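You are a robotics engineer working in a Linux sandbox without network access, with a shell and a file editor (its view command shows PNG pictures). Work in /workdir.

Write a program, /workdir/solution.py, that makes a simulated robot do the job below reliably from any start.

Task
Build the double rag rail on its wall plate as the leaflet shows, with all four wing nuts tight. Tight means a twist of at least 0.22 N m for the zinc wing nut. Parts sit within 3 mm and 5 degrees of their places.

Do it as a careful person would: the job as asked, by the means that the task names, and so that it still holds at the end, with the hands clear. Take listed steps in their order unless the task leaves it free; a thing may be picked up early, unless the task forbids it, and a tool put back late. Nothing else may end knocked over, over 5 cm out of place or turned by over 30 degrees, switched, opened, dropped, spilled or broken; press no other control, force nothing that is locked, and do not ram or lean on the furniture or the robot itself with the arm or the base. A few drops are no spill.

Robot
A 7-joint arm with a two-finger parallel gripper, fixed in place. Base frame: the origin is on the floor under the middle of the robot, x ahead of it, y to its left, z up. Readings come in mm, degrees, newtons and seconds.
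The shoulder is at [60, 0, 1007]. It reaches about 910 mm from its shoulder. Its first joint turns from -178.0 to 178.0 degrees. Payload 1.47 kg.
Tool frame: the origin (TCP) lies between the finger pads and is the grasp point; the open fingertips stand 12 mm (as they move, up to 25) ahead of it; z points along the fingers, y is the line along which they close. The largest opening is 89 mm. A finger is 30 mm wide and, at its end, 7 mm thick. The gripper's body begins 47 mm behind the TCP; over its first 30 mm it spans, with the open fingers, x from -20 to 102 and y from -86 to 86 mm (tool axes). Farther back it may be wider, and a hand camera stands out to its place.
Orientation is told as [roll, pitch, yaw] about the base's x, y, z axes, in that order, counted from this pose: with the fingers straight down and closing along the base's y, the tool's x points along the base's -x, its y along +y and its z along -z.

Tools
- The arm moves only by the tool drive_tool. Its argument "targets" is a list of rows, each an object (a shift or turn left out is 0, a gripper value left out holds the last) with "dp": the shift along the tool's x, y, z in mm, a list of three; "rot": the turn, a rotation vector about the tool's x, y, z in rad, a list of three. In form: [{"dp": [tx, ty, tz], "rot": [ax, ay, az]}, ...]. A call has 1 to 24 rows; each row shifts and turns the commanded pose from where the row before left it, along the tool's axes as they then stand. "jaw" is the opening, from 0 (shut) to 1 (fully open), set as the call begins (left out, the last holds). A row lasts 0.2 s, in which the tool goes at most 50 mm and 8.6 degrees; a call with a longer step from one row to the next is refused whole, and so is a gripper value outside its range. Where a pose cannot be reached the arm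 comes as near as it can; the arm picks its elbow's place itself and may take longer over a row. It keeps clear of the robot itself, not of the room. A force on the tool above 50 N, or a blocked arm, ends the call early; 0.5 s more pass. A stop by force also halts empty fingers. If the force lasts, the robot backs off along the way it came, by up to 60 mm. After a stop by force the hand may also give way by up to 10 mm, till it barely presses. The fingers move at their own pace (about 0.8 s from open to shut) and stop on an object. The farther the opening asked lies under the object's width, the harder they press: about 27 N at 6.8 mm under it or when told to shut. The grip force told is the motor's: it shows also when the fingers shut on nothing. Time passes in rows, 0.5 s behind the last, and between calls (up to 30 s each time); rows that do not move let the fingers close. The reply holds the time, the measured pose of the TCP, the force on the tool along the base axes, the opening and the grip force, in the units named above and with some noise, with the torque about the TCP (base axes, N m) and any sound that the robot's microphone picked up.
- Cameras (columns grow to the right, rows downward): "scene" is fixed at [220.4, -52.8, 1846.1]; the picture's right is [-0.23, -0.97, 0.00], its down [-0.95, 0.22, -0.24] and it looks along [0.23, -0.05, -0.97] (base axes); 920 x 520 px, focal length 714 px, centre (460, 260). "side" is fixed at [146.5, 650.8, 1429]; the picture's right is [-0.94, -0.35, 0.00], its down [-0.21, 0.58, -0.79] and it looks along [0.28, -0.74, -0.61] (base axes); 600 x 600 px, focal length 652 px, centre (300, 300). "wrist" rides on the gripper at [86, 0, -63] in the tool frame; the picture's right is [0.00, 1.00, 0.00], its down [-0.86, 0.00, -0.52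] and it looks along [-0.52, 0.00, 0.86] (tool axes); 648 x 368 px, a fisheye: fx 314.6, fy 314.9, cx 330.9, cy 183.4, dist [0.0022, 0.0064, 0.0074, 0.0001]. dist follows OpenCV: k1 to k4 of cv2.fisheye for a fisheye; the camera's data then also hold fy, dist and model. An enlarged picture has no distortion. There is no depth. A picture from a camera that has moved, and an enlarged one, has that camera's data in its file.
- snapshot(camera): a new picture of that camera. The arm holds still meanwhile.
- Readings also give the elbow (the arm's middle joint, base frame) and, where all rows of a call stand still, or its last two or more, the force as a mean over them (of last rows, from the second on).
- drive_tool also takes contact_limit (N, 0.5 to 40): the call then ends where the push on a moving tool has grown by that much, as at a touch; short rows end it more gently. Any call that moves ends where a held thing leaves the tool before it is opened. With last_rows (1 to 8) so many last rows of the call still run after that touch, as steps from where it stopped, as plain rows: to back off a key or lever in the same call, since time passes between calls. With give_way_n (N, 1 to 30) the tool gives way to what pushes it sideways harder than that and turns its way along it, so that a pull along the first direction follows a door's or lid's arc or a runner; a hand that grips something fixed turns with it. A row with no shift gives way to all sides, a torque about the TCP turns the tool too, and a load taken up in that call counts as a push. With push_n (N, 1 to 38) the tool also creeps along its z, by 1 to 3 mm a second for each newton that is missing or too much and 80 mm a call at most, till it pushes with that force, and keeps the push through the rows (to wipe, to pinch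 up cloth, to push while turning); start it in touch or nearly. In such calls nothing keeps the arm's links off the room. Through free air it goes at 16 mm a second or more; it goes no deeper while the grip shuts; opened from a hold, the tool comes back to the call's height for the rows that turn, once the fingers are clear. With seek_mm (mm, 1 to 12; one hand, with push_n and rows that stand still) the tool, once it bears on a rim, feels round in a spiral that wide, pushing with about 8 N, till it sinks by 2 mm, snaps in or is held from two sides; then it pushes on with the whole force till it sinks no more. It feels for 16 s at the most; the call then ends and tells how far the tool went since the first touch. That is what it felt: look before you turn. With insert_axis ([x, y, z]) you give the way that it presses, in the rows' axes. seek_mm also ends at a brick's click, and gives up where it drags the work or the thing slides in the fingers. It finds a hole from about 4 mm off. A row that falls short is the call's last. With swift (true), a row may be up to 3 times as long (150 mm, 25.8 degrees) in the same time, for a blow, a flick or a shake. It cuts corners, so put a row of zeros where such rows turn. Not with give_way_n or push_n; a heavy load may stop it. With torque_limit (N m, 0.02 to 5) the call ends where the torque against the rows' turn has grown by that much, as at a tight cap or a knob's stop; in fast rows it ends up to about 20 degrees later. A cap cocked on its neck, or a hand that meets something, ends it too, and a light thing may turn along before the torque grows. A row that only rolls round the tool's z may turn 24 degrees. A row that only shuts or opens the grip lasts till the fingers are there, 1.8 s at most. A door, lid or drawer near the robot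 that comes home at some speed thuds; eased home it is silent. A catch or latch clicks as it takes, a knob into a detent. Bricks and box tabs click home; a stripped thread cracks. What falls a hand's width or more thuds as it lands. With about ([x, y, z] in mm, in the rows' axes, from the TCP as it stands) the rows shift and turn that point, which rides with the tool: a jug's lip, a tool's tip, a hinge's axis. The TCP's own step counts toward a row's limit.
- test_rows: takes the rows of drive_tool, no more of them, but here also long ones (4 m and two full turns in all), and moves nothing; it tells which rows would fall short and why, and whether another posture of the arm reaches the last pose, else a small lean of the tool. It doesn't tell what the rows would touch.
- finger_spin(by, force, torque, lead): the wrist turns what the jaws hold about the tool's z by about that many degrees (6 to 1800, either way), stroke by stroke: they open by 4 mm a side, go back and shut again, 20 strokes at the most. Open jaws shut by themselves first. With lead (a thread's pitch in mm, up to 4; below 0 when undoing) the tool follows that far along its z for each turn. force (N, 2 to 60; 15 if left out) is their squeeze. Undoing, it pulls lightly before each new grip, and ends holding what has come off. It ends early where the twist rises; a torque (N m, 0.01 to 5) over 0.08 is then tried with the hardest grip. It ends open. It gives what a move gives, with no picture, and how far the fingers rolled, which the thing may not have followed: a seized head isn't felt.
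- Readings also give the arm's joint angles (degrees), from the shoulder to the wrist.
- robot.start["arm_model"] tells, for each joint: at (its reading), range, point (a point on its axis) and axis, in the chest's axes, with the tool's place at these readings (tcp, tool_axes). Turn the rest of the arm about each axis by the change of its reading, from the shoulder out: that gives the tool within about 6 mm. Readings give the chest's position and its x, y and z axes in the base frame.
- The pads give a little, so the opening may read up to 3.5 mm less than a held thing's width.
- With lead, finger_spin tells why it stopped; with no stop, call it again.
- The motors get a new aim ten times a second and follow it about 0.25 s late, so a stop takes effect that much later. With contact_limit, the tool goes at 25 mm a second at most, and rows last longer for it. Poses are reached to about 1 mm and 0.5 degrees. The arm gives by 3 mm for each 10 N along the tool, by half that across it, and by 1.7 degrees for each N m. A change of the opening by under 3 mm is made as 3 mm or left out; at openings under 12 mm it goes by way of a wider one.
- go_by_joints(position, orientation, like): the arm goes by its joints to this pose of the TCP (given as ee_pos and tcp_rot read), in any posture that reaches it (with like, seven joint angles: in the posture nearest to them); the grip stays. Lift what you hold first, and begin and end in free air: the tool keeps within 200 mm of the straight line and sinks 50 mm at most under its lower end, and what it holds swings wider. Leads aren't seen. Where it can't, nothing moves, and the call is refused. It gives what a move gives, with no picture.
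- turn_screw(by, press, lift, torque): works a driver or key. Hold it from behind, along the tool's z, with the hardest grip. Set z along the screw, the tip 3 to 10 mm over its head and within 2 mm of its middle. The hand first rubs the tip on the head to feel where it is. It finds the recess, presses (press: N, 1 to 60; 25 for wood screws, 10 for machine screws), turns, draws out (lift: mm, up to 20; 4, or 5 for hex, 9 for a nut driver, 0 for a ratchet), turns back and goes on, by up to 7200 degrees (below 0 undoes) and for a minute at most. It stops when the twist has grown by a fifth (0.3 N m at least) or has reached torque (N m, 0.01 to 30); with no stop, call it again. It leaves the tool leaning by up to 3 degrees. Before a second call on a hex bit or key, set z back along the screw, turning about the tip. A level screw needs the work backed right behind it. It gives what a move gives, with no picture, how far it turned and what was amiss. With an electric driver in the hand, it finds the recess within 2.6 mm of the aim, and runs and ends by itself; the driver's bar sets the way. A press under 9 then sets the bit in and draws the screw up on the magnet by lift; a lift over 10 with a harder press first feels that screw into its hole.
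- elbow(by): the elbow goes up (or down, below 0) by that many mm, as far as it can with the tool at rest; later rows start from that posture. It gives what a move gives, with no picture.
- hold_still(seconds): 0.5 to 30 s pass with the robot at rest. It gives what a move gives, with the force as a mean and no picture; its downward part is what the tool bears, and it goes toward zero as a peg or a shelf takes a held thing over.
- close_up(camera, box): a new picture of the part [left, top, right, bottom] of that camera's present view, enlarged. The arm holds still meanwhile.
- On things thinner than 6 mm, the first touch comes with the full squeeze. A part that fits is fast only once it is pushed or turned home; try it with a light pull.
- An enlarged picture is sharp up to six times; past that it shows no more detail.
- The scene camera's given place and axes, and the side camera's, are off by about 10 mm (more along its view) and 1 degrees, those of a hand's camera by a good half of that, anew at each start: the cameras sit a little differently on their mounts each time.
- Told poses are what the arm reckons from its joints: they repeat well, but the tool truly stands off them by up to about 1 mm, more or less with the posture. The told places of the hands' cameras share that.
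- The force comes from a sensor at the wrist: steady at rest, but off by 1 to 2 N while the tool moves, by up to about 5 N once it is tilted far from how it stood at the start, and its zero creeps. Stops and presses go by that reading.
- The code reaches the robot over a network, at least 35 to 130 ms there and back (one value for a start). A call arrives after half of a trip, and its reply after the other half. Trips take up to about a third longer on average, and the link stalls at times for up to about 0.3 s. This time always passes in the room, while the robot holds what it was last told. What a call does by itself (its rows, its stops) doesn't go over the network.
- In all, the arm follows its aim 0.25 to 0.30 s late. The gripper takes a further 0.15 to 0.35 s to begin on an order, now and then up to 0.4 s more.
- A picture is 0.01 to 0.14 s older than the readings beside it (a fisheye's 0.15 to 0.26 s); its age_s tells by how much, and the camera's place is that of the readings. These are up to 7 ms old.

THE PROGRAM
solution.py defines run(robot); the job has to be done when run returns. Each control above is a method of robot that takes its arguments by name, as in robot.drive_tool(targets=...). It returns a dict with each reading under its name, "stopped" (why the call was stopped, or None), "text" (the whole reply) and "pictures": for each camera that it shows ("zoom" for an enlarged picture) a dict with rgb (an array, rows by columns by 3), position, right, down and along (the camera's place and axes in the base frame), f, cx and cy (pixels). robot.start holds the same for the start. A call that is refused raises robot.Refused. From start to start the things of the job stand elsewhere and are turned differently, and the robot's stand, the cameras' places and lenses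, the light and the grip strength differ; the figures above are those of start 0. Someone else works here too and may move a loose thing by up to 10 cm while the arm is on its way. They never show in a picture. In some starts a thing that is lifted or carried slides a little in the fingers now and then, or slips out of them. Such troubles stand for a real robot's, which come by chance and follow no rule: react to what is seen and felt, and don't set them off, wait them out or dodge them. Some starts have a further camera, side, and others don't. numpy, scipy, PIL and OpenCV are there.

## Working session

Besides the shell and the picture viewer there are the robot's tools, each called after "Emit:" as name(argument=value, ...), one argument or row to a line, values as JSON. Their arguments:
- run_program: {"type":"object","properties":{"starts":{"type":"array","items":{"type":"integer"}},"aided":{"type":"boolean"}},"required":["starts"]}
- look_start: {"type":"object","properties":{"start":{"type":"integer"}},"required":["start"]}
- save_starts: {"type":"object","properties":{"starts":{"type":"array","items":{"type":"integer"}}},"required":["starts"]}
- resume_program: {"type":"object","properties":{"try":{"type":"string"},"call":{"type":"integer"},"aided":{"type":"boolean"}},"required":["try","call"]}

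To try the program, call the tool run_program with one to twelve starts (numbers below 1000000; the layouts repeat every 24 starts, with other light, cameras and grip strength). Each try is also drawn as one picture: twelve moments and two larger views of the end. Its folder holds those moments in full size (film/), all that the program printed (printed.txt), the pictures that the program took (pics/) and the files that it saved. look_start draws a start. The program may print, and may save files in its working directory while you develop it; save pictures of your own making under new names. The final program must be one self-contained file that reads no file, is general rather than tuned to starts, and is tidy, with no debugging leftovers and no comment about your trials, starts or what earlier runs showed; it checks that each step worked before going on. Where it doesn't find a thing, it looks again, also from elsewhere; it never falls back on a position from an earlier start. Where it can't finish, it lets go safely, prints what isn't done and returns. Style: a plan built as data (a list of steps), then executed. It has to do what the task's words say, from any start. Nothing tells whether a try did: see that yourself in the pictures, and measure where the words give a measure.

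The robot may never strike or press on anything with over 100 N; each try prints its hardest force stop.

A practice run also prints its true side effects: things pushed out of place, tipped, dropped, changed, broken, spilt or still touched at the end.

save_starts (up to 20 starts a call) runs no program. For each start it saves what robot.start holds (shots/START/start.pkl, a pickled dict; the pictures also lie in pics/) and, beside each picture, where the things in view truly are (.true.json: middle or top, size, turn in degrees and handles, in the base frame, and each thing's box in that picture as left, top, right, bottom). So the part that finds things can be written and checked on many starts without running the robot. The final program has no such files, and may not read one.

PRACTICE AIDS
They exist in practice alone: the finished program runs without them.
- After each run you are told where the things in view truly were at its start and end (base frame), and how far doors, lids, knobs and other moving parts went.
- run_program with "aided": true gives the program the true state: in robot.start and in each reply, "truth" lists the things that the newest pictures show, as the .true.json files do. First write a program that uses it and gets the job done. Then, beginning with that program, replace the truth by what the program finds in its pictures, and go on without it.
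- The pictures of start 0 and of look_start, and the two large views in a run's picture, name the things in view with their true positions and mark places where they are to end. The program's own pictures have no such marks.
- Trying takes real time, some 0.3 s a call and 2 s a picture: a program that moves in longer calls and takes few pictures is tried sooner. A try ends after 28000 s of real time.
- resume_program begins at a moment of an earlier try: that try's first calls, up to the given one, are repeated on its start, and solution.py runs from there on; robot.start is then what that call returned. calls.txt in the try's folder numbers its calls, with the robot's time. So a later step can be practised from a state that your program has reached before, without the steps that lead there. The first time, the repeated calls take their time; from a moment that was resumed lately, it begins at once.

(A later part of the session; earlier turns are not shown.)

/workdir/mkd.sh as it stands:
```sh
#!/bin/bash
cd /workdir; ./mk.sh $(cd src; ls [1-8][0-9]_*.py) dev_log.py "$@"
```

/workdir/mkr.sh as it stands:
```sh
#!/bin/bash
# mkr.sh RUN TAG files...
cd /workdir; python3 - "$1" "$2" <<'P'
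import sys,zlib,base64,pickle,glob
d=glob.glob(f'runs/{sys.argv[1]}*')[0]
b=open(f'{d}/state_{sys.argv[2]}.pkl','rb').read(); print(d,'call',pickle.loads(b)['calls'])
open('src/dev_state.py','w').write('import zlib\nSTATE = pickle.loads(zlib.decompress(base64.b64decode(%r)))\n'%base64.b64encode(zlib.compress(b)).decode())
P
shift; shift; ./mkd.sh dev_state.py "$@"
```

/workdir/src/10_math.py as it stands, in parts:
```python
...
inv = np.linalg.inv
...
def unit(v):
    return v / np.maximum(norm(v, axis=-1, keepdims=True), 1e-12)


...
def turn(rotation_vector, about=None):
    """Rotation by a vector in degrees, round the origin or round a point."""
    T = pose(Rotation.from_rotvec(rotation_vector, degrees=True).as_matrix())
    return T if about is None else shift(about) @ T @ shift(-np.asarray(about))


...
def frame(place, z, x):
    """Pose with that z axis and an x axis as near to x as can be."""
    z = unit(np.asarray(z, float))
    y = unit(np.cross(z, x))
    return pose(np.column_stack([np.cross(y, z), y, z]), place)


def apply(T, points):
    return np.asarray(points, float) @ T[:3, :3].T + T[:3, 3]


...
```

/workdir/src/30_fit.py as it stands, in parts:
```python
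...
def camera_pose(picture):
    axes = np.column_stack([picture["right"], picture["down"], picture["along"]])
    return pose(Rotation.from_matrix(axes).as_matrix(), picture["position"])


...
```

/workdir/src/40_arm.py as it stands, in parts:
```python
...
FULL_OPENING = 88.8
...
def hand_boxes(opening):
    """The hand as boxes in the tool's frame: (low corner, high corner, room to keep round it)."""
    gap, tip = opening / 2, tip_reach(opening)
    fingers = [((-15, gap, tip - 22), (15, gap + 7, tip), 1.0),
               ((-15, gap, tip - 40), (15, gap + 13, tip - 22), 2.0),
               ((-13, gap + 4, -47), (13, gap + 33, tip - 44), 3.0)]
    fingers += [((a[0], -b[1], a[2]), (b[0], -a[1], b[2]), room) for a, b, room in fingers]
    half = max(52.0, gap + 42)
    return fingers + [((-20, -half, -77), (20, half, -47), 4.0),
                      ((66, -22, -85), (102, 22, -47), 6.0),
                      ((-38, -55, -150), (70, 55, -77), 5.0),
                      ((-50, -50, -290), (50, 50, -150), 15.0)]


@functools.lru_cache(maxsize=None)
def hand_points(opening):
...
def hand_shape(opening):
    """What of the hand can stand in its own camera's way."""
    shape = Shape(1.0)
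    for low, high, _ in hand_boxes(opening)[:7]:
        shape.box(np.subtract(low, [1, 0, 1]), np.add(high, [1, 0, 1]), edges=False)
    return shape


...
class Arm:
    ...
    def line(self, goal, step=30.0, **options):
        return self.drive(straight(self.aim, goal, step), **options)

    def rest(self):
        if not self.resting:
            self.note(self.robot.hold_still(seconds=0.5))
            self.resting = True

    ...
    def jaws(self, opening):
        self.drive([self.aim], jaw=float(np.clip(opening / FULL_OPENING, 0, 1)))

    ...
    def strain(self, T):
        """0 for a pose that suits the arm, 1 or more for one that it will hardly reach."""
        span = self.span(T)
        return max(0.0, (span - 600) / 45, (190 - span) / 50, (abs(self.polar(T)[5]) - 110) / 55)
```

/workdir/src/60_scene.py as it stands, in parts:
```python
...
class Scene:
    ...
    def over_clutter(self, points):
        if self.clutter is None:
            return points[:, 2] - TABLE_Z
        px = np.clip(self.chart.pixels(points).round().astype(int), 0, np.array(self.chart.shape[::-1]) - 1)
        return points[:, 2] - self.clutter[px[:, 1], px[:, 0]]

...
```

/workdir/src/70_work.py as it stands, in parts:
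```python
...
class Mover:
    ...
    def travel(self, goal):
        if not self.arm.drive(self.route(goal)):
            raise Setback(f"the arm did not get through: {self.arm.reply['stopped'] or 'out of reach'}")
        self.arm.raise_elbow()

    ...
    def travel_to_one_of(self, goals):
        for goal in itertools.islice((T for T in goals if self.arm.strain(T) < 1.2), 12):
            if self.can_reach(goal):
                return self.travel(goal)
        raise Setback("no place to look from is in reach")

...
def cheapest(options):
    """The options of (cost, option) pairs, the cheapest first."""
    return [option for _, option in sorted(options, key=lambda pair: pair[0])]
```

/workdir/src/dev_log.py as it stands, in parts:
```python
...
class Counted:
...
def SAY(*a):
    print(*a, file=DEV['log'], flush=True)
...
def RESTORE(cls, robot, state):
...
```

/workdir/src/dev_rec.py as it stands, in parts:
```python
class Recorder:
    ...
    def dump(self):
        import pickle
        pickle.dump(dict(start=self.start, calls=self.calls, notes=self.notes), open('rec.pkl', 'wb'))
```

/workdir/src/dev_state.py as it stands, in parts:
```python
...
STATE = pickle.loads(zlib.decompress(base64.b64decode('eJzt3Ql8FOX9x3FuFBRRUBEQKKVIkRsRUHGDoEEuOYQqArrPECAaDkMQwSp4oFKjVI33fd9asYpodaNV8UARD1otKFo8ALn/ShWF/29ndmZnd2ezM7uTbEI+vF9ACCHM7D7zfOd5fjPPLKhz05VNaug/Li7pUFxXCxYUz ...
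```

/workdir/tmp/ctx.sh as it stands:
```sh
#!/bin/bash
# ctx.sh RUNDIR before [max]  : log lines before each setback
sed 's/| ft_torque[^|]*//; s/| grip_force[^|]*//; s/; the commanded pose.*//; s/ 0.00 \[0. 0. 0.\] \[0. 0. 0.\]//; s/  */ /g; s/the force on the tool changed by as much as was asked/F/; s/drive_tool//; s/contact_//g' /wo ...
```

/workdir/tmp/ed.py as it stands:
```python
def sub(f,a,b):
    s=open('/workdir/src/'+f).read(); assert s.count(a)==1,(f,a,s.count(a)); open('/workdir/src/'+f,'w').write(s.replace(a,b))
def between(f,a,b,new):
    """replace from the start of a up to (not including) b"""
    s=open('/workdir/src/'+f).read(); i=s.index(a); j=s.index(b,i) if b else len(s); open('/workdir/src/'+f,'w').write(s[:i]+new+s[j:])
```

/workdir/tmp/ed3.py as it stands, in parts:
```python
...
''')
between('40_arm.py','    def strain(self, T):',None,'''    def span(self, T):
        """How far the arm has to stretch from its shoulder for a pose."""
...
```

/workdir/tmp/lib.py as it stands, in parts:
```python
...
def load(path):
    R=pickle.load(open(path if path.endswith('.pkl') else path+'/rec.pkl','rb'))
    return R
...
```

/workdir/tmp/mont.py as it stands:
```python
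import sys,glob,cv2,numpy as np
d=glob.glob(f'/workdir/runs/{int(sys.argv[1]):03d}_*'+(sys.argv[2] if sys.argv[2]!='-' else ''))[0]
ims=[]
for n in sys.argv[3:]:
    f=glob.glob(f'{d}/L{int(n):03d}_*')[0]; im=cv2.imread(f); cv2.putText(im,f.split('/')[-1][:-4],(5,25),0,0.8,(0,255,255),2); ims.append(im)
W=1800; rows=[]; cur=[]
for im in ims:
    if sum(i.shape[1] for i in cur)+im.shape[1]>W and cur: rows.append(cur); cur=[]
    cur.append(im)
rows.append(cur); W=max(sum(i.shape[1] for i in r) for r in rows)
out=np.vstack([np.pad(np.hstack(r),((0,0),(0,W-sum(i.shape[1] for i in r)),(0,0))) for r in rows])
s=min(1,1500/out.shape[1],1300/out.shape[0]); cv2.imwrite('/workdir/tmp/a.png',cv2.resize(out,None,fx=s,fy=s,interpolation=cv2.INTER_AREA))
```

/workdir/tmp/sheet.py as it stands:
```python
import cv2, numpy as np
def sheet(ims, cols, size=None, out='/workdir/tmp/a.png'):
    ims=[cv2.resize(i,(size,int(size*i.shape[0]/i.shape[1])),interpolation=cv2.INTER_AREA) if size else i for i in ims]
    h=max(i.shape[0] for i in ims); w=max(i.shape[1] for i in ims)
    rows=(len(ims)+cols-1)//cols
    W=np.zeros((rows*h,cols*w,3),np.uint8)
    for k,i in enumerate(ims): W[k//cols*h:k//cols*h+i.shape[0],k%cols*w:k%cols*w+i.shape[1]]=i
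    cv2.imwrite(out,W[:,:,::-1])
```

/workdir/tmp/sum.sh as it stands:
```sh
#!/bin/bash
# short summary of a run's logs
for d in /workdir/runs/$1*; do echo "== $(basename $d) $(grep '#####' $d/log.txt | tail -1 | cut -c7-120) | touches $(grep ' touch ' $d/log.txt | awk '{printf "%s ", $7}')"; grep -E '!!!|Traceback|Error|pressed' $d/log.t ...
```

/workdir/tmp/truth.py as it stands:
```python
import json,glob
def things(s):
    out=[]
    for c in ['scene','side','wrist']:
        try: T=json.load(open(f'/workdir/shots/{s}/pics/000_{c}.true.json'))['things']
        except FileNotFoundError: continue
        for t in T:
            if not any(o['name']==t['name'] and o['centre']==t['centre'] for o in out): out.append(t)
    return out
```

Emit:
resume_program(
  try="021_start10",
  call=247,
)

```text
start 10: the program ran to its end; ended at 320 s after 5 calls; force stops 0; side effects: none; picture: runs/022_start10/film.png
truly, at the start (base frame, mm): wall plate middle [465.0, 396.0, 791.0], turned 138.0 degrees; spacer block middle [167.0, 630.0, 759.0], turned -141.0 degrees; lower saddle middle [287.0, 683.0, 756.0], turned 13.0 degrees; upper clamp middle [146.0, 487.0, 756.0], turned -35.0 degrees; steel strap middle [113.0, 555.0, 760.0], turned -45.0 degrees; rail bar middle [269.0, 251.0, 751.0], turned 134.0 degrees; spacer block middle [740.0, 142.0, 753.0], turned 166.0 degrees; lower saddle middle [593.0, 264.0, 756.0], turned -45.0 degrees; upper clamp middle [606.0, 214.0, 756.0], turned 136.0 degrees; steel strap middle [584.0, 79.0, 760.0], turned -45.0 degrees; rail bar middle [321.0, 290.0, 760.0], turned -45.0 degrees; zinc wing nut middle [357.0, 343.0, 757.0], turned -17.0 degrees; zinc wing nut middle [50.0, 566.0, 748.0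], turned -147.0 degrees; zinc wing nut middle [404.0, 304.0, 757.0], turned -7.0 degrees; zinc wing nut middle [500.0, 51.0, 750.0], turned 132.0 degrees
truly, at the end (base frame, mm): wall plate middle [466.0, 396.0, 791.0], turned 138.0 degrees; spacer block middle [384.0, 471.0, 780.0], turned 138.0 degrees; lower saddle middle [287.0, 683.0, 756.0], turned 13.0 degrees; upper clamp middle [146.0, 487.0, 756.0], turned -35.0 degrees; steel strap middle [113.0, 555.0, 760.0], turned -45.0 degrees; rail bar middle [269.0, 251.0, 751.0], turned 134.0 degrees; spacer block middle [548.0, 323.0, 780.0], turned -42.0 degrees; lower saddle middle [593.0, 264.0, 756.0], turned -45.0 degrees; upper clamp middle [606.0, 214.0, 756.0], turned 136.0 degrees; steel strap middle [584.0, 79.0, 760.0], turned -45.0 degrees; rail bar middle [321.0, 290.0, 760.0], turned -45.0 degrees; zinc wing nut middle [357.0, 343.0, 757.0], turned -17.0 degrees; zinc wing nut middle [50.0, 566.0, 748.0], turned -147.0 degrees; zinc wing nut middle [404.0, 304.0, 757.0], turned -7.0 degrees; zinc wing nut middle [500.0, 51.0, 750.0], turned 132.0 degrees; rail board middle [399.0, 367.0, 749.0], turned -45.0 degrees
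```

```bash
cd /workdir; python3 tmp/mont.py 22 - 1 2 3
```

```text
(no output)
```

View /workdir/tmp/a.png

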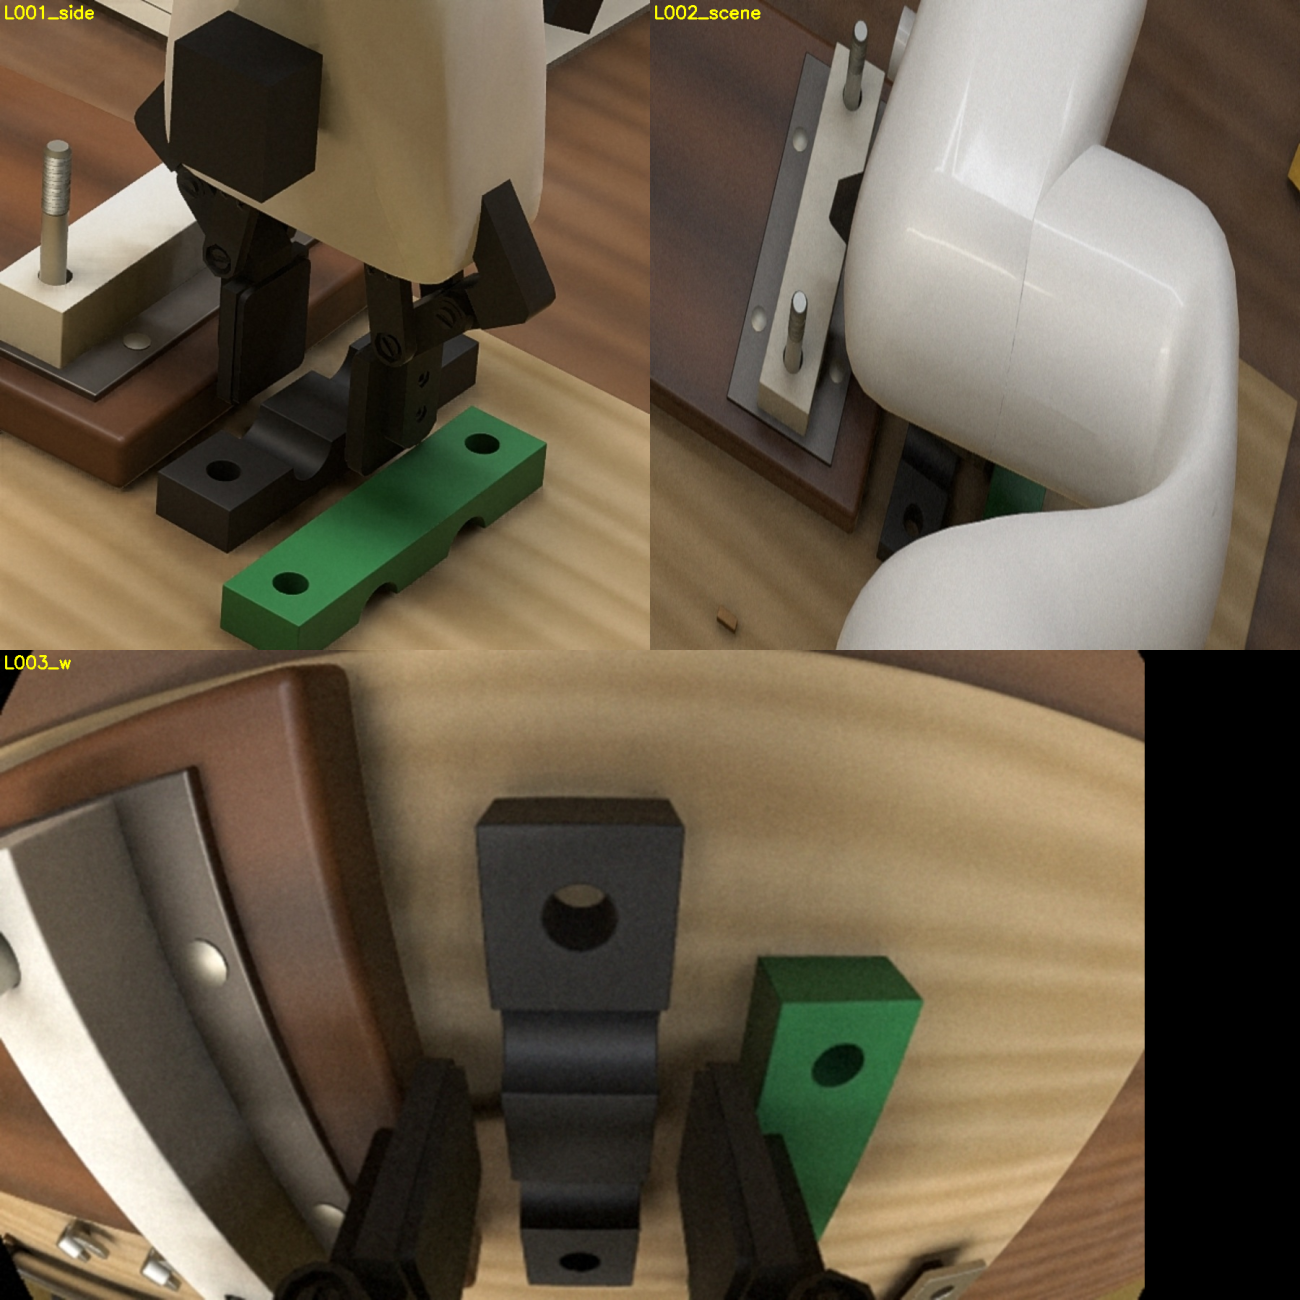

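```bash
cd /workdir; cat > src/e11.py <<'EOF'
def run(robot):
    B = RESTORE(Fitter, Counted(robot), STATE); A = B.arm
    pic = robot.snapshot(camera='side')['pictures']['side']; C = np.array(pic['position'])
    P = np.array([330., 380, 960]); d = unit(C - P); SAY(C, d)
    out = []
    for w, yaw in ((38, 0), (38, 90), (16, 0), (0, 0), (46, 0)):
        T = frame(P, unit(-Z + d * d[2]), d)
        T = frame(P, T[:3, 2], d) @ turn(Z * yaw)
        if A.strain(T) > 1: T = T @ turn(Z * 180)
        A.jaws(w); B.travel(T); A.rest()
        q = apply(inv(camera_pose(pic)), apply(A.pose, Z * -20)); u = q[:2] / q[2] * pic['f'] + [pic['cx'], pic['cy']]; h = 80 / q[2] * pic['f']
        z = robot.close_up(camera='side', box=[int(u[0] - h), int(u[1] - h), int(u[0] + h), int(u[1] + h)])['pictures']['zoom']
        out.append((z, A.pose, A.opening))
    pickle.dump(out, open('fing.pkl', 'wb'))
EOF
./mkr.sh 021_start10 2 e11.py
```

```text
runs/021_start10 call 238
```

Emit:
resume_program(
  try="021_start10",
  call=238,
)

```text
start 10: the program crashed; ended at 313 s after 3 calls; force stops 0; side effects: none; picture: runs/023_start10/film.png
truly, at the start (base frame, mm): wall plate middle [465.0, 396.0, 791.0], turned 138.0 degrees; spacer block middle [167.0, 630.0, 759.0], turned -141.0 degrees; lower saddle middle [287.0, 683.0, 756.0], turned 13.0 degrees; upper clamp middle [146.0, 487.0, 756.0], turned -35.0 degrees; steel strap middle [113.0, 555.0, 760.0], turned -45.0 degrees; rail bar middle [269.0, 251.0, 751.0], turned 134.0 degrees; spacer block middle [740.0, 142.0, 753.0], turned 166.0 degrees; lower saddle middle [593.0, 264.0, 756.0], turned -45.0 degrees; upper clamp middle [606.0, 214.0, 756.0], turned 136.0 degrees; steel strap middle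 [584.0, 79.0, 760.0], turned -45.0 degrees; rail bar middle [321.0, 290.0, 760.0], turned -45.0 degrees; zinc wing nut middle [357.0, 343.0, 757.0], turned -17.0 degrees; zinc wing nut middle [50.0, 566.0, 748.0], turned -147.0 degrees; zinc wing nut middle [404.0, 304.0, 757.0], turned -7.0 degrees; zinc wing nut middle [500.0, 51.0, 750.0], turned 132.0 degrees
truly, at the end (base frame, mm): wall plate middle [466.0, 396.0, 791.0], turned 138.0 degrees; spacer block middle [384.0, 471.0, 780.0], turned 138.0 degrees; lower saddle middle [287.0, 683.0, 756.0], turned 13.0 degrees; upper clamp middle [146.0, 487.0, 756.0], turned -35.0 degrees; steel strap middle [113.0, 555.0, 760.0], turned -45.0 degrees; rail bar middle [269.0, 251.0, 751.0], turned 134.0 degrees; spacer block middle [548.0, 323.0, 780.0], turned -42.0 degrees; lower saddle middle [593.0, 264.0, 756.0], turned -45.0 degrees; upper clamp middle [606.0, 214.0, 756.0], turned 136.0 degrees; steel strap middle [584.0, 79.0, 760.0], turned -45.0 degrees; rail bar middle [321.0, 290.0, 760.0], turned -45.0 degrees; zinc wing nut middle [357.0, 343.0, 757.0], turned -17.0 degrees; zinc wing nut middle [50.0, 566.0, 748.0], turned -147.0 degrees; zinc wing nut middle [404.0, 304.0, 757.0], turned -7.0 degrees; zinc wing nut middle [500.0, 51.0, 750.0], turned 132.0 degrees; rail board middle [399.0, 367.0, 749.0], turned -45.0 degrees
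Traceback (most recent call last):
  File "solution.py", line 2011, in run
    A.jaws(w); B.travel(T); A.rest()
               ~~~~~~~~^^^
  File "solution.py", line 1095, in travel
    raise Setback(f"the arm did not get through: {self.arm.reply['stopped'] or 'out of reach'}")
<run_path>.Setback: the arm did not get through: out of reach
```

```bash
cd /workdir; cat runs/023*/log.txt | cut -c1-250; cat > src/e11.py <<'EOF'
def run(robot):
    B = RESTORE(Fitter, Counted(robot), STATE); A = B.arm
    pic = robot.snapshot(camera='side')['pictures']['side']; C = np.array(pic['position']); al = np.array(pic['along'])
    out = []
    for w, yaw in ((38, 0), (38, 90), (16, 0), (0, 0)):
        c = []
        for r, u, v, flip, roll in itertools.product((500, 600, 700), (-0.3, 0, 0.3), (-0.3, 0, 0.3), (0, 180), (0, -40, 40, -80, 80)):
            P = C + r * unit(al + u * np.array(pic['right']) + v * np.array(pic['down'])); d = unit(C - P)
            T = frame(P, unit(-Z + d * d[2]), d) @ turn(X * roll) @ turn(Z * (yaw + flip))
            if P[2] > 930 and B.scene.over_clutter(P[None])[0] > 190 and A.strain(T) < 0.5: c.append((r / 100 + abs(roll) / 30, T))
        A.jaws(w)
        try: B.travel_to_one_of(cheapest(c))
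        except Setback as e: SAY(e, len(c)); continue
        A.rest()
        q = apply(inv(camera_pose(pic)), apply(A.pose, Z * -20)); u = q[:2] / q[2] * pic['f'] + [pic['cx'], pic['cy']]; h = 80 / q[2] * pic['f']
        z = robot.close_up(camera='side', box=[int(u[0] - h), int(u[1] - h), int(u[0] + h), int(u[1] + h)])['pictures']['zoom']
        out.append((z, A.pose, A.opening))
    pickle.dump(out, open('fing.pkl', 'wb'))
EOF
./mkr.sh 021_start10 2 e11.py
```

```text
[ 423.9 -793.  1536.6] [ 0.1 -0.9  0.4]
runs/021_start10 call 238
```

Emit:
resume_program(
  try="021_start10",
  call=238,
)

```text
start 10: the program crashed; ended at 319 s after 8 calls; force stops 0; side effects: none; picture: runs/024_start10/film.png
truly, at the start (base frame, mm): wall plate middle [465.0, 396.0, 791.0], turned 138.0 degrees; spacer block middle [167.0, 630.0, 759.0], turned -141.0 degrees; lower saddle middle [287.0, 683.0, 756.0], turned 13.0 degrees; upper clamp middle [146.0, 487.0, 756.0], turned -35.0 degrees; steel strap middle [113.0, 555.0, 760.0], turned -45.0 degrees; rail bar middle [269.0, 251.0, 751.0], turned 134.0 degrees; spacer block middle [740.0, 142.0, 753.0], turned 166.0 degrees; lower saddle middle [593.0, 264.0, 756.0], turned -45.0 degrees; upper clamp middle [606.0, 214.0, 756.0], turned 136.0 degrees; steel strap middle [584.0, 79.0, 760.0], turned -45.0 degrees; rail bar middle [321.0, 290.0, 760.0], turned -45.0 degrees; zinc wing nut middle [357.0, 343.0, 757.0], turned -17.0 degrees; zinc wing nut middle [50.0, 566.0, 748.0], turned -147.0 degrees; zinc wing nut middle [404.0, 304.0, 757.0], turned -7.0 degrees; zinc wing nut middle [500.0, 51.0, 750.0], turned 132.0 degrees
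truly, at the end (base frame, mm): wall plate middle [466.0, 396.0, 791.0], turned 138.0 degrees; spacer block middle [384.0, 471.0, 780.0], turned 138.0 degrees; lower saddle middle [287.0, 683.0, 756.0], turned 13.0 degrees; upper clamp middle [146.0, 487.0, 756.0], turned -35.0 degrees; steel strap middle [113.0, 555.0, 760.0], turned -45.0 degrees; rail bar middle [269.0, 251.0, 751.0], turned 134.0 degrees; spacer block middle [548.0, 323.0, 780.0], turned -42.0 degrees; lower saddle middle [593.0, 264.0, 756.0], turned -45.0 degrees; upper clamp middle [606.0, 214.0, 756.0], turned 136.0 degrees; steel strap middle [584.0, 79.0, 760.0], turned -45.0 degrees; rail bar middle [321.0, 290.0, 760.0], turned -45.0 degrees; zinc wing nut middle [357.0, 343.0, 757.0], turned -17.0 degrees; zinc wing nut middle [50.0, 566.0, 748.0], turned -147.0 degrees; zinc wing nut middle [404.0, 304.0, 757.0], turned -7.0 degrees; zinc wing nut middle [500.0, 51.0, 750.0], turned 132.0 degrees
Traceback (most recent call last):
  File "solution.py", line 2017, in run
    z = robot.close_up(camera='side', box=[int(u[0] - h), int(u[1] - h), int(u[0] + h), int(u[1] + h)])['pictures']['zoom']
        ~~~~~~~~~~~~~~^^^^^^^^^^^^^^^^^^^^^^^^^^^^^^^^^^^^^^^^^^^^^^^^^^^^^^^^^^^^^^^^^^^^^^^^^^^^^^^^^
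Refused: -89 is not a number from 0 to 600
```

```bash
cd /workdir; sed -i 's/box=\[int(u\[0\] - h), int(u\[1\] - h), int(u\[0\] + h), int(u\[1\] + h)\]/box=np.clip([u[0] - h, u[1] - h, u[0] + h, u[1] + h], 0, 600).astype(int).tolist()/; s/(-0.3, 0, 0.3), (-0.3, 0, 0.3)/(-0.25, 0, 0.25), (-0.25, 0, 0.25)/' src/e11.py; ./mkr.sh 012 end e11.py
```

```text
runs/012_start0 call 553
```

Emit:
resume_program(
  try="012_start0",
  call=553,
)

```text
start 0: the program ran to its end; ended at 716 s after 21 calls; force stops 0; side effects: none; picture: runs/025_start0/film.png
truly, at the start (base frame, mm): wall plate middle [510.0, -120.0, 791.0], turned -90.0 degrees; spacer block middle [515.0, 90.0, 759.0], turned -90.0 degrees; lower saddle middle [526.0, 182.0, 756.0], turned -85.0 degrees; upper clamp middle [537.0, 274.0, 753.0], turned -165.0 degrees; steel strap middle [378.0, 215.0, 760.0], turned -90.0 degrees; rail bar middle [398.0, -120.0, 760.0], turned -90.0 degrees; spacer block middle [515.0, -454.0, 759.0], turned -90.0 degrees; lower saddle middle [515.0, -330.0, 756.0], turned -90.0 degrees; upper clamp middle [501.0, -392.0, 756.0], turned -113.0 degrees; steel strap middle [378.0, -455.0, 760.0], turned -90.0 degrees; rail bar middle [318.0, -184.0, 758.0], turned -73.0 degrees; zinc wing nut middle [299.0, 177.0, 750.0], turned 93.0 degrees; zinc wing nut middle [321.0, 27.0, 757.0], turned -35.0 degrees; zinc wing nut middle [571.0, -506.0, 748.0], turned -58.0 degrees; zinc wing nut middle [498.0, -512.0, 748.0], turned 7.0 degrees
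truly, at the end (base frame, mm): wall plate middle [510.0, -120.0, 791.0], turned -90.0 degrees; spacer block middle [511.0, -9.0, 780.0], turned -90.0 degrees; lower saddle middle [510.0, -10.0, 797.0], turned -89.0 degrees; upper clamp middle [511.0, -230.0, 813.0], turned 90.0 degrees; steel strap middle [511.0, -10.0, 822.0], turned -90.0 degrees; rail bar middle [491.0, -118.0, 805.0], turned -90.0 degrees; spacer block middle [511.0, -230.0, 780.0], turned -90.0 degrees; lower saddle middle [511.0, -231.0, 797.0], turned -90.0 degrees; upper clamp middle [510.0, -10.0, 813.0], turned -90.0 degrees; steel strap middle [511.0, -230.0, 822.0], turned -90.0 degrees; rail bar middle [531.0, -119.0, 805.0], turned -90.0 degrees; zinc wing nut middle [299.0, 177.0, 750.0], turned 93.0 degrees; zinc wing nut middle [321.0, 27.0, 757.0], turned -35.0 degrees; zinc wing nut middle [571.0, -506.0, 748.0], turned -58.0 degrees; zinc wing nut middle [498.0, -512.0, 748.0], turned 7.0 degrees
```

```bash
cd /workdir; cat > tmp/fing.py <<'EOF'
from lib import *
out=pickle.load(open(glob.glob('/workdir/runs/025*/fing.pkl')[0],'rb'))
ims=[]
for i,(z,T,w) in enumerate(out):
    C=camera_pose(z); eye=apply(inv(T),C[:3,3])
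    # rectify on the tool's plane facing the camera
    n=0 if abs(eye[0])>abs(eye[1]) else 1
    s=5.0; a,b=np.meshgrid(np.arange(-75,75,1/s),np.arange(-100,50,1/s))
    P=np.zeros(a.shape+(3,)); P[...,1-n]=a; P[...,2]=b
    if n==1: P[...,1]=np.sign(eye[1])*(w/2+7)
    q=apply(inv(C)@T,P); u=(q[...,:2]/q[...,2:]*z['f']+[z['cx'],z['cy']]).astype(np.float32)
    im=cv2.remap(z['rgb'],u[...,0],u[...,1],cv2.INTER_CUBIC); im=(255*(im/255.)**0.5).astype(np.uint8)
    for k in range(0,151,10):
        cv2.line(im,(int(k*s),0),(int(k*s),12),(255,255,0),1); cv2.line(im,(0,int(k*s)),(12,int(k*s)),(255,255,0),1)
    print(i,w,eye); ims.append(im)
cv2.imwrite('/workdir/tmp/a.png',np.vstack([np.hstack(ims[:2]),np.hstack(ims[2:4])])[...,::-1])
EOF
cd tmp; python3 fing.py
```

```text
0 38.1 [499.2    2.47  -1.24]
1 38.1 [   4.08 -498.8    -2.05]
2 16.0 [498.78   2.54   0.43]
3 0.0 [498.78   2.54   0.43]
```

View /workdir/tmp/a.png

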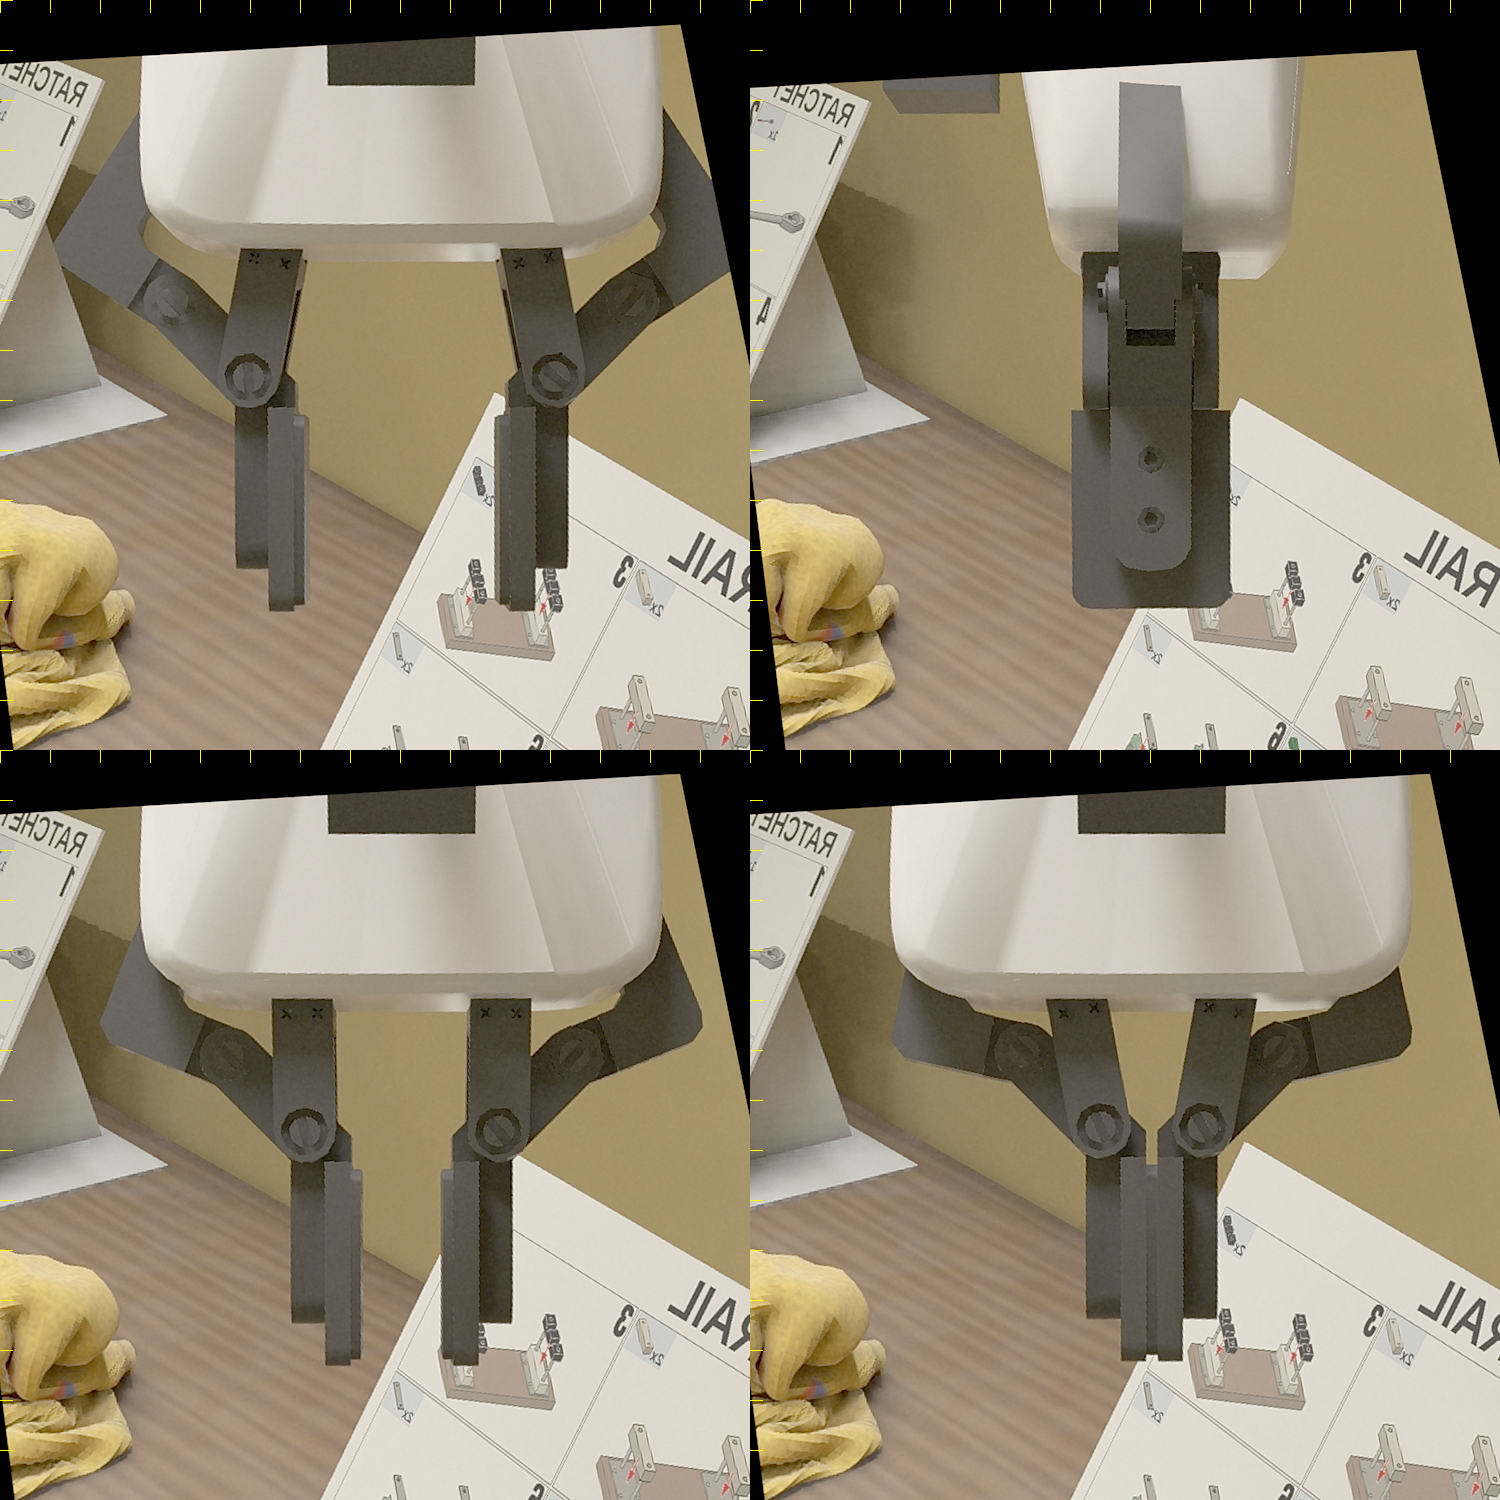

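```bash
cd /workdir/tmp; cat > ed4.py <<'EOF'
from ed import *
between('40_arm.py','    fingers = [((-15, gap','@functools.lru_cache','''    knuckle = 52 + 34 * (opening / FULL_OPENING) ** 0.7
    finger = [((-15, gap, tip - 40), (15, gap + 7, tip), 1.0),
              ((-8, gap + 7, tip - 41), (8, gap + 14, tip - 7.8), 1.0),
              ((-14, gap + 2, -47), (14, gap + 17, tip - 41), 2.0),
              ((-10, gap + 17, -47), (10, gap + 28, tip - 46), 2.0),
              ((-10, gap + 28, -77), (10, knuckle, tip - 56), 3.0)]
    twin = [((a[0], -b[1], a[2]), (b[0], -a[1], b[2]), room) for a, b, room in finger]
    return finger + twin + [((-24, -52, -77), (24, 52, -46), 4.0),      # the body
                            ((66, -22, -85), (102, 22, -47), 6.0),      # the camera
                            ((-38, -55, -150), (70, 55, -77), 5.0),
                            ((-50, -50, -290), (50, 50, -150), 15.0)]


''')
sub('40_arm.py','hand_boxes(opening)[:7]','hand_boxes(opening)[:-3]')
EOF
python3 ed4.py; cd ..; tmp/ctx.sh 021_start21 6 24; echo; tmp/ctx.sh 021_start4 6 44; echo; tmp/ctx.sh 021_start7 5 8
```

```text
152 c642 t888 grasp open 49 width 37 bite 5.5 polar [450. 84. 774. 0. -0. 89.] 0.00 [-11.9 -0. 18.5] [-46.5 45.7 -81.5]
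153 c646 t899 hover wing nut 0.54 [121.3 445.3 755.4] [ 88.2 -97.5 -55.6] moved [ 0.4 0. -0.3] [ 0.4 -0.7 0.7]
154 c649 t906 shut width 38.1 force 27.1 [-0.3, -0.3, 0.0] 0.00 [-11.5 0.4 18.7] [-46.2 45.3 -82.6]
155 c653 t910 held wing nut 0.49 [-9.9 0.1 17.5] [-47.4 48. -81.4] moved [ 1.6 -0.3 -1.2] [ 1. 2.6 -0.1]
156 c654 t910 berth [450. 84. 778. -29. -0. -91.] 0.00 [110.2 447.1 757.5] [72.2 64.5 64.5]
 call 655  {} t: 912.1 | ee_pos: [109.8, 446.5, 883.2] | tcp_rot: [2.8, -4.4, -39.5] | force: [-0.5, -0.5, -0.2] | gripper_width: 26.4 | heard: thud | stopped in row 5: the held thing left the tool
157 c655 t912 !!! screw on the far left wing nut: the arm did not get through: stopped in row 5: the held thing left the tool
--
199 c816 t1169 plate 0.66 [389.6 400.6 749.5] [ 0. -0.1 -48.8] moved [ 0.1 -0.1 -0. ] [ 0. -0. 0.1]
200 c817 t1169 nut 0.66 [-0. 0.2 1.1] [ -0. 0.1 130.2]
##### 14 screw on the far left wing nut True t 1169.2 cpu 82
201 c818 t1169 grasp open 49 width 37 bite 6.25 polar [594. 29. 778. 1. -30. 1.] 0.00 [-4.1 -0. 22. ] [ 89.3 -91.2 -52. ]
202 c822 t1176 hover wing nut 0.58 [585.3 292.7 756.5] [-52. -89.9 92.3] moved [ 1. -2.7 -0.5] [-0.3 1.7 -0.1]
203 c825 t1184 shut width 15.2 force 26.0 [-0.9, -0.9, 3.4] 0.00 [-5.6 -0.3 22.3] [ 91.1 -91.7 -50.9]
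204 c827 t1188 !!! screw on the near right wing nut: the fingers missed the wing nut
--
267 c1060 t1573 examine wing nut 0.57 [492.9 121.7 758.6] [-0.1 0.1 10.5]
268 c1061 t1573 grasp open 28 width 16 bite 7.0 polar [450. 16. 776. -0. 0. -5.] 0.00 [ 0. -0. 17.5] [-180. 0. 0.]
269 c1065 t1583 hover wing nut 0.56 [493. 121.7 759.1] [ 0. 0.4 10.4] moved [0. 0. 0.5] [ 0.1 0.3 -0.1]
270 c1068 t1590 shut width 16.1 force 28.5 [-0.8, -0.7, 0.0] 0.00 [ 0.6 -0.5 16.5] [179.4 0.1 -0.5]
271 c1072 t1594 held wing nut 0.59 [ 0.3 -0.1 16.6] [179.3 -0.1 -0.3] moved [-0.3 0.4 0.1] [-0. -0.1 -0.1]
 call 1073  {} t: 1596.5 | ee_pos: [493.8, 267.3, 878.9] | tcp_rot: [-1.3, -0.2, -113.5] | force: [-0.7, -0.8, -0.4] | gripper_width: 0.0 | stopped in row 9: the held thing left the tool
272 c1073 t1596 !!! screw on the far right wing nut: the arm did not get through: stopped in row 9: the held thing left the tool

 call 755  {'torque_limit': 0.12} t: 1044.2 | ee_pos: [398.1, 524.0, 852.8] | tcp_rot: [-0.1, 0.0, -100.1] | force: [-0.7, -0.5, 0.3] | gripper_width: 15.2 | stopped in row 3: the torque grew by the amount aske
196 c772 t1060 plate 0.67 [445.9 416.2 749.3] [ -0. -0. -45.] moved [-0.1 0.1 -0.1] [-0. -0. -0.]
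197 c773 t1060 nut 0.60 [-0. -0. 0.7] [ -0.1 0.1 115.3]
##### 14 screw on the far left wing nut True t 1060.5 cpu 62
198 c774 t1060 grasp open 49 width 37 bite 5.5 polar [479. 91. 766. -59. -9. -81.] 0.00 [-6. 0. 24.3] [-114. -111.7 26.6]
199 c778 t1070 hover wing nut 0.05 [ 67.2 482.1 748.7] [ 69.9 -60.1 -62.7] moved [-0.2 0.1 0. ] [ 0.1 -0. -0.4]
200 c778 t1070 !!! screw on the near right wing nut: the wing nut is not where it was
201 c800 t1094 plate 0.71 [445.8 416.2 749.1] [ 0.1 -0. -45. ] moved [-0.1 -0. -0.2] [ 0.1 -0. -0. ]
202 c808 t1106 examine wing nut 0.53 [ 48.4 489.5 746.6] [-91. -91.6 52. ]
203 c809 t1106 grasp open 26 width 18 bite 4.75 polar [402. 16. 775. -0. -0. 59.] 0.00 [-9. 0.8 27.1] [-89. 16.5 10.9]
204 c813 t1125 hover wing nut 0.54 [445.4 101.7 748. ] [85.7 50.3 73.7] moved [ 0.1 0.3 -0. ] [ 0.3 0.4 -0.1]
 call 816  {'jaw': 0.0} t: 1132.8 | ee_pos: [453.2, 111.2, 779.5] | tcp_rot: [0.3, -0.2, -104.4] | force: [-0.2, -0.2, 1.6] | mean force: [-0.42, -0.55, 3.81] | gripper_width: 0.0 | stopped in row 1: the held t
205 c816 t1133 shut width 0.0 force 22.1 [-0.2, -0.2, 1.6] 0.00 [-11. -5.4 31.5] [-88.3 16.2 11.8]
206 c818 t1136 !!! screw on the near right wing nut: the fingers missed the wing nut
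--
259 c1009 t1433 nut 0.60 [0. 0. 0.7] [ -0. 0. 100.6]
##### 15 screw on the near right wing nut True t 1433.1 cpu 118
260 c1010 t1433 grasp open 49 width 37 bite 5.5 polar [490. 93. 765. 0. -0. 88.] 0.00 [-11.9 -0. 18.7] [46.1 46.1 81.1]
261 c1014 t1442 hover wing nut 0.46 [ 47.8 489. 747.5] [-90. -90.7 52.4] moved [-0.5 -0.4 0.9] [ 0.4 1.3 -0.2]
262 c1017 t1450 shut width 38.0 force 28.3 [-0.2, -0.7, 0.3] 0.00 [-12.3 2.3 17.8] [46.6 48. 80.8]
 call 1019  {} t: 1452.8 | ee_pos: [35.1, 487.0, 880.5] | tcp_rot: [-0.3, -0.3, 0.7] | force: [0.0, -0.5, 0.2] | gripper_width: 0.0 | heard: thud | stopped in row 4: the held thing left the tool
263 c1020 t1454 !!! screw on the far right wing nut: the wing nut slipped out of the fingers
--
266 c1060 t1491 grasp open 45 width 37 bite 4.0 polar [498. 86. 774. 0. -0. 143.] 0.00 [-12.5 -0. 16.7] [56.1 75.9 57.2]
267 c1064 t1505 hover wing nut 0.58 [ 99.9 506. 756.7] [ -21.6 -103.1 92.3] moved [ 0.3 -0.3 -0.2] [-0.5 0.7 0.2]
268 c1067 t1512 shut width 37.2 force 27.6 [-0.6, -0.1, 1.1] 0.00 [-12.7 -0. 16.8] [56.5 76.5 56.5]
269 c1071 t1516 held wing nut 0.66 [-13.2 0.1 17.1] [56.8 76.6 56.1] moved [-0.5 0.1 0.3] [-0. 0.3 -0.3]
270 c1072 t1516 berth [443. 20. 778. -64. -37. -60.] 0.00 [487.1 141.7 760.4] [ -11.8 17.8 -146. ]
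 call 1073  {} t: 1519.8 | ee_pos: [275.7, 426.9, 886.4] | tcp_rot: [19.3, -16.7, -47.0] | force: [-0.1, -0.6, 0.5] | gripper_width: 0.0 | heard: thud | stopped in row 14: the held thing left the tool
271 c1073 t1520 !!! screw on the far right wing nut: the arm did not get through: stopped in row 14: the held thing left the tool
272 c1099 t1548 plate 0.71 [445.3 416.3 749. ] [ 0. -0. -45.1] moved [ 0.2 -0. 0.1] [ 0. 0. -0.]
273 c1107 t1557 examine wing nut 0.50 [302.8 445.8 757.2] [ 64.4 89.3 107.4]
274 c1107 t1557 !!! screw on the far right wing nut: there is no way to take the wing nut
275 c1130 t1599 plate 0.71 [445.6 416.3 749.1] [ 0.1 -0. -45.1] moved [0.4 0. 0.1] [ 0. -0. -0.1]
276 c1130 t1599 !!! screw on the far right wing nut: there is no way to take the wing nut
277 c1153 t1640 plate 0.71 [445.6 416.2 749. ] [ 0.1 -0.1 -45.1] moved [ 0. -0.1 -0.1] [-0. -0. 0.]
278 c1153 t1640 !!! screw on the far right wing nut: there is no way to take the wing nut
279 c1177 t1680 plate 0.71 [445.2 416.2 749.1] [ 0.1 -0.1 -45.1] moved [-0.4 -0. 0.1] [-0. 0. -0.1]
280 c1177 t1680 !!! screw on the far right wing nut: there is no way to take the wing nut
281 c1200 t1720 plate 0.71 [445.6 416.1 749. ] [ 0.1 -0. -45.1] moved [ 0.3 -0. -0.1] [0. 0. 0.1]
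282 c1200 t1720 !!! screw on the far right wing nut: there is no way to take the wing nut
283 c1223 t1762 plate 0.71 [445.4 416.3 749.1] [ 0.1 -0. -45.1] moved [-0.2 0.2 0.2] [ 0. -0. -0.]
284 c1223 t1762 !!! screw on the far right wing nut: there is no way to take the wing nut

##### 7 put on the left upper clamp True t 484.1 cpu 38
 74 c380 t484 grasp open 38 width 26 bite 7.0 polar [491. 27. 778. -17. 9. -36.] 0.00 [-0. -0. 25.3] [-180. 0. 0.]
 75 c384 t489 hover upper clamp 0.83 [496.8 215. 753.3] [-19.5 -1.2 -9.3] moved [-0.3 0. -0.8] [-0.6 0.2 -0. ]
 76 c387 t496 shut width 25.9 force 24.2 [0.3, -0.4, -0.1] 0.00 [-0.8 -0.3 24.2] [179.6 -0.4 0.2]
 call 389  {} t: 499.3 | ee_pos: [497.3, 223.1, 888.7] | tcp_rot: [18.8, 2.9, 170.9] | force: [0.2, -0.1, 0.1] | gripper_width: 0.0 | stopped in row 4: the held thing left the tool
 77 c390 t500 !!! put on the right upper clamp: the upper clamp slipped out of the fingers
```

```bash
cd /workdir; tmp/ctx.sh 021_start2 7 30; tmp/ctx.sh 021_start18 4 40 | tail -5; tmp/sum.sh 021 | grep ==
```

```text
160 c680 t952 nut 0.75 [ 0.1 -0.1 7.9] [ 0.2 0. 165.8]
 call 732  {'torque_limit': 0.12} t: 1057.9 | ee_pos: [501.0, 39.2, 852.2] | tcp_rot: [-0.1, -0.1, -130.0] | force: [-0.6, -0.5, -0.4] | gripper_width: 15.1 | stopped in row 3: the torque grew by the amount ask
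184 c751 t1078 plate 0.71 [458.5 -70.6 749. ] [ -0. -0. -90.] moved [-0.1 -0.1 0. ] [-0. 0. 0.]
185 c752 t1078 nut 0.70 [-0. 0.1 1. ] [ -0.1 0.1 117.7]
##### 14 screw on the far left wing nut True t 1077.6 cpu 59
186 c753 t1078 grasp open 49 width 37 bite 5.5 polar [467. 31. 777. 13. -43. 17.] 0.00 [-4.8 -0. 23.8] [-101. -99.8 42.6]
187 c757 t1085 hover wing nut 0.22 [469. 249.4 757.2] [ 85.3 -33.9 -33.8] moved [ 0.3 -1.8 0.2] [-0.1 0.9 -1.8]
188 c757 t1085 !!! screw on the near right wing nut: the wing nut is not where it was
--
 call 827  {'limit': np.float64(8.80966367582267)} t: 1169.2 | ee_pos: [354.7, -329.4, 797.7] | tcp_rot: [0.1, 74.8, 103.9] | force: [2.9, -0.6, -0.5] | gripper_width: 37.2 | the wrist leant on something, up to
196 c827 t1169 short 19.17 [ 354.7 -329.4 797.7] [ 91.7 -71.9 70.1]
197 c838 t1182 examine wing nut 0.52 [ 357.7 -342.7 758.7] [ 1.7 0.3 172.6]
198 c839 t1182 grasp open 28 width 16 bite 7.0 polar [454. -49. 776. -1. 1. 42.] 0.00 [ 0. 0. 17.5] [ -0. 180. 0.]
199 c844 t1192 hover wing nut 0.55 [ 358.2 -342.3 758.9] [ 1.5 -0.2 172.4] moved [0.5 0.4 0.2] [ 0.3 -0.1 -0.2]
200 c847 t1200 shut width 16.0 force 26.3 [0.0, -0.2, -0.4] 0.00 [-1.1 0.5 16.7] [ 0. -179.8 -0.6]
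201 c851 t1204 held wing nut 0.60 [-1.3 0. 16.6] [ -0.2 -179.4 -0.6] moved [-0.3 -0.4 -0.2] [-0. 0.4 -0.1]
202 c852 t1206 !!! screw on the near right wing nut: the arm did not get through: out of reach
--
209 c906 t1282 hover wing nut 0.59 [ 357.9 -337. 759. ] [ 0.1 -0.1 -153.6] moved [ 0.1 -0.1 0.3] [ 0.2 -0.6 0. ]
210 c909 t1290 shut width 16.0 force 25.7 [-0.1, 0.0, -0.4] 0.00 [-0.4 0.4 17.5] [-179.9 0.3 -0.8]
211 c913 t1294 held wing nut 0.64 [-0.7 -0. 17.5] [180. -0.2 1.3] moved [-0.3 -0.4 -0.1] [-0.1 -0.3 0. ]
212 c918 t1302 held wing nut 0.61 [-0.8 -0. 17.6] [179.9 -0.2 1.7] moved [-0.1 -0. 0.2] [-0.1 -0.3 0. ]
213 c919 t1302 plate 0.71 [459. -70.6 748.9] [ 0. -0.1 -89.8] moved [ 0.2 0.2 -0.3] [ 0. -0. 0.1]
214 c938 t1322 touch -137 43 44.82 [22.3 31.4 15.6] [-1.7 0.3 -2.6]
215 c939 t1324 pull 16.0 0.00 [22. 31.8 20. ] [-1.7 0.3 -2.6]
216 c940 t1325 !!! screw on the near right wing nut: the arm did not get through: out of reach
--
219 c948 t1336 short 0.00 [ 357.7 -337.4 777.1] [163.3 -74.4 1.7]
220 c978 t1372 plate 0.76 [458.7 -70.7 749.1] [ 0. -0.1 -90. ] moved [-0.3 -0.2 0.2] [ 0. 0. -0.1]
221 c987 t1386 examine wing nut 0.52 [ 357.6 -337.5 758.6] [ 0.1 0.1 131.2]
269 c1137 t1621 grasp open 45 width 37 bite 4.0 polar [450. 13. 774. 0. -0. 88.] 0.00 [-12.5 -0. 16.6] [-56.8 77. -56. ]
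270 c1141 t1633 hover wing nut 0.66 [501.3 90.8 757.5] [ -5.6 -114.3 -111.8] moved [0.4 0.2 0.5] [-0.1 -0.4 0.6]
 call 1144  {'jaw': 0.0} t: 1640.6 | ee_pos: [496.9, 103.2, 774.5] | tcp_rot: [-0.2, -0.1, -78.6] | force: [-0.5, 0.0, 0.7] | mean force: [0.13, -0.08, 2.93] | gripper_width: 0.0 | stopped in row 1: the held th
271 c1144 t1641 shut width 0.0 force 16.0 [-0.5, 0.0, 0.7] 0.00 [-13. 1.9 17. ] [-57.1 76.9 -56.6]
272 c1146 t1644 !!! screw on the far right wing nut: the fingers missed the wing nut
== 021_start10 3 put on the left lower saddle False t 343.4 cpu 37 | touches 
== 021_start18 20 check that the far right wing nut is still tight True t 2022.0 cpu 158 | touches 8.18 7.95 8.34 8.22 
== 021_start2 15 screw on the near right wing nut False t 1788.9 cpu 155 | touches 8.13 7.92 44.82 36.29 
== 021_start21 20 check that the far right wing nut is still tight True t 2064.9 cpu 182 | touches 7.93 8.05 8.09 7.63 
== 021_start4 16 screw on the far right wing nut False t 1761.6 cpu 256 | touches 8.06 7.99 7.99 
== 021_start7 20 check that the far right wing nut is still tight True t 1685.8 cpu 91 | touches 8.26 7.48 7.57 8.04 
```

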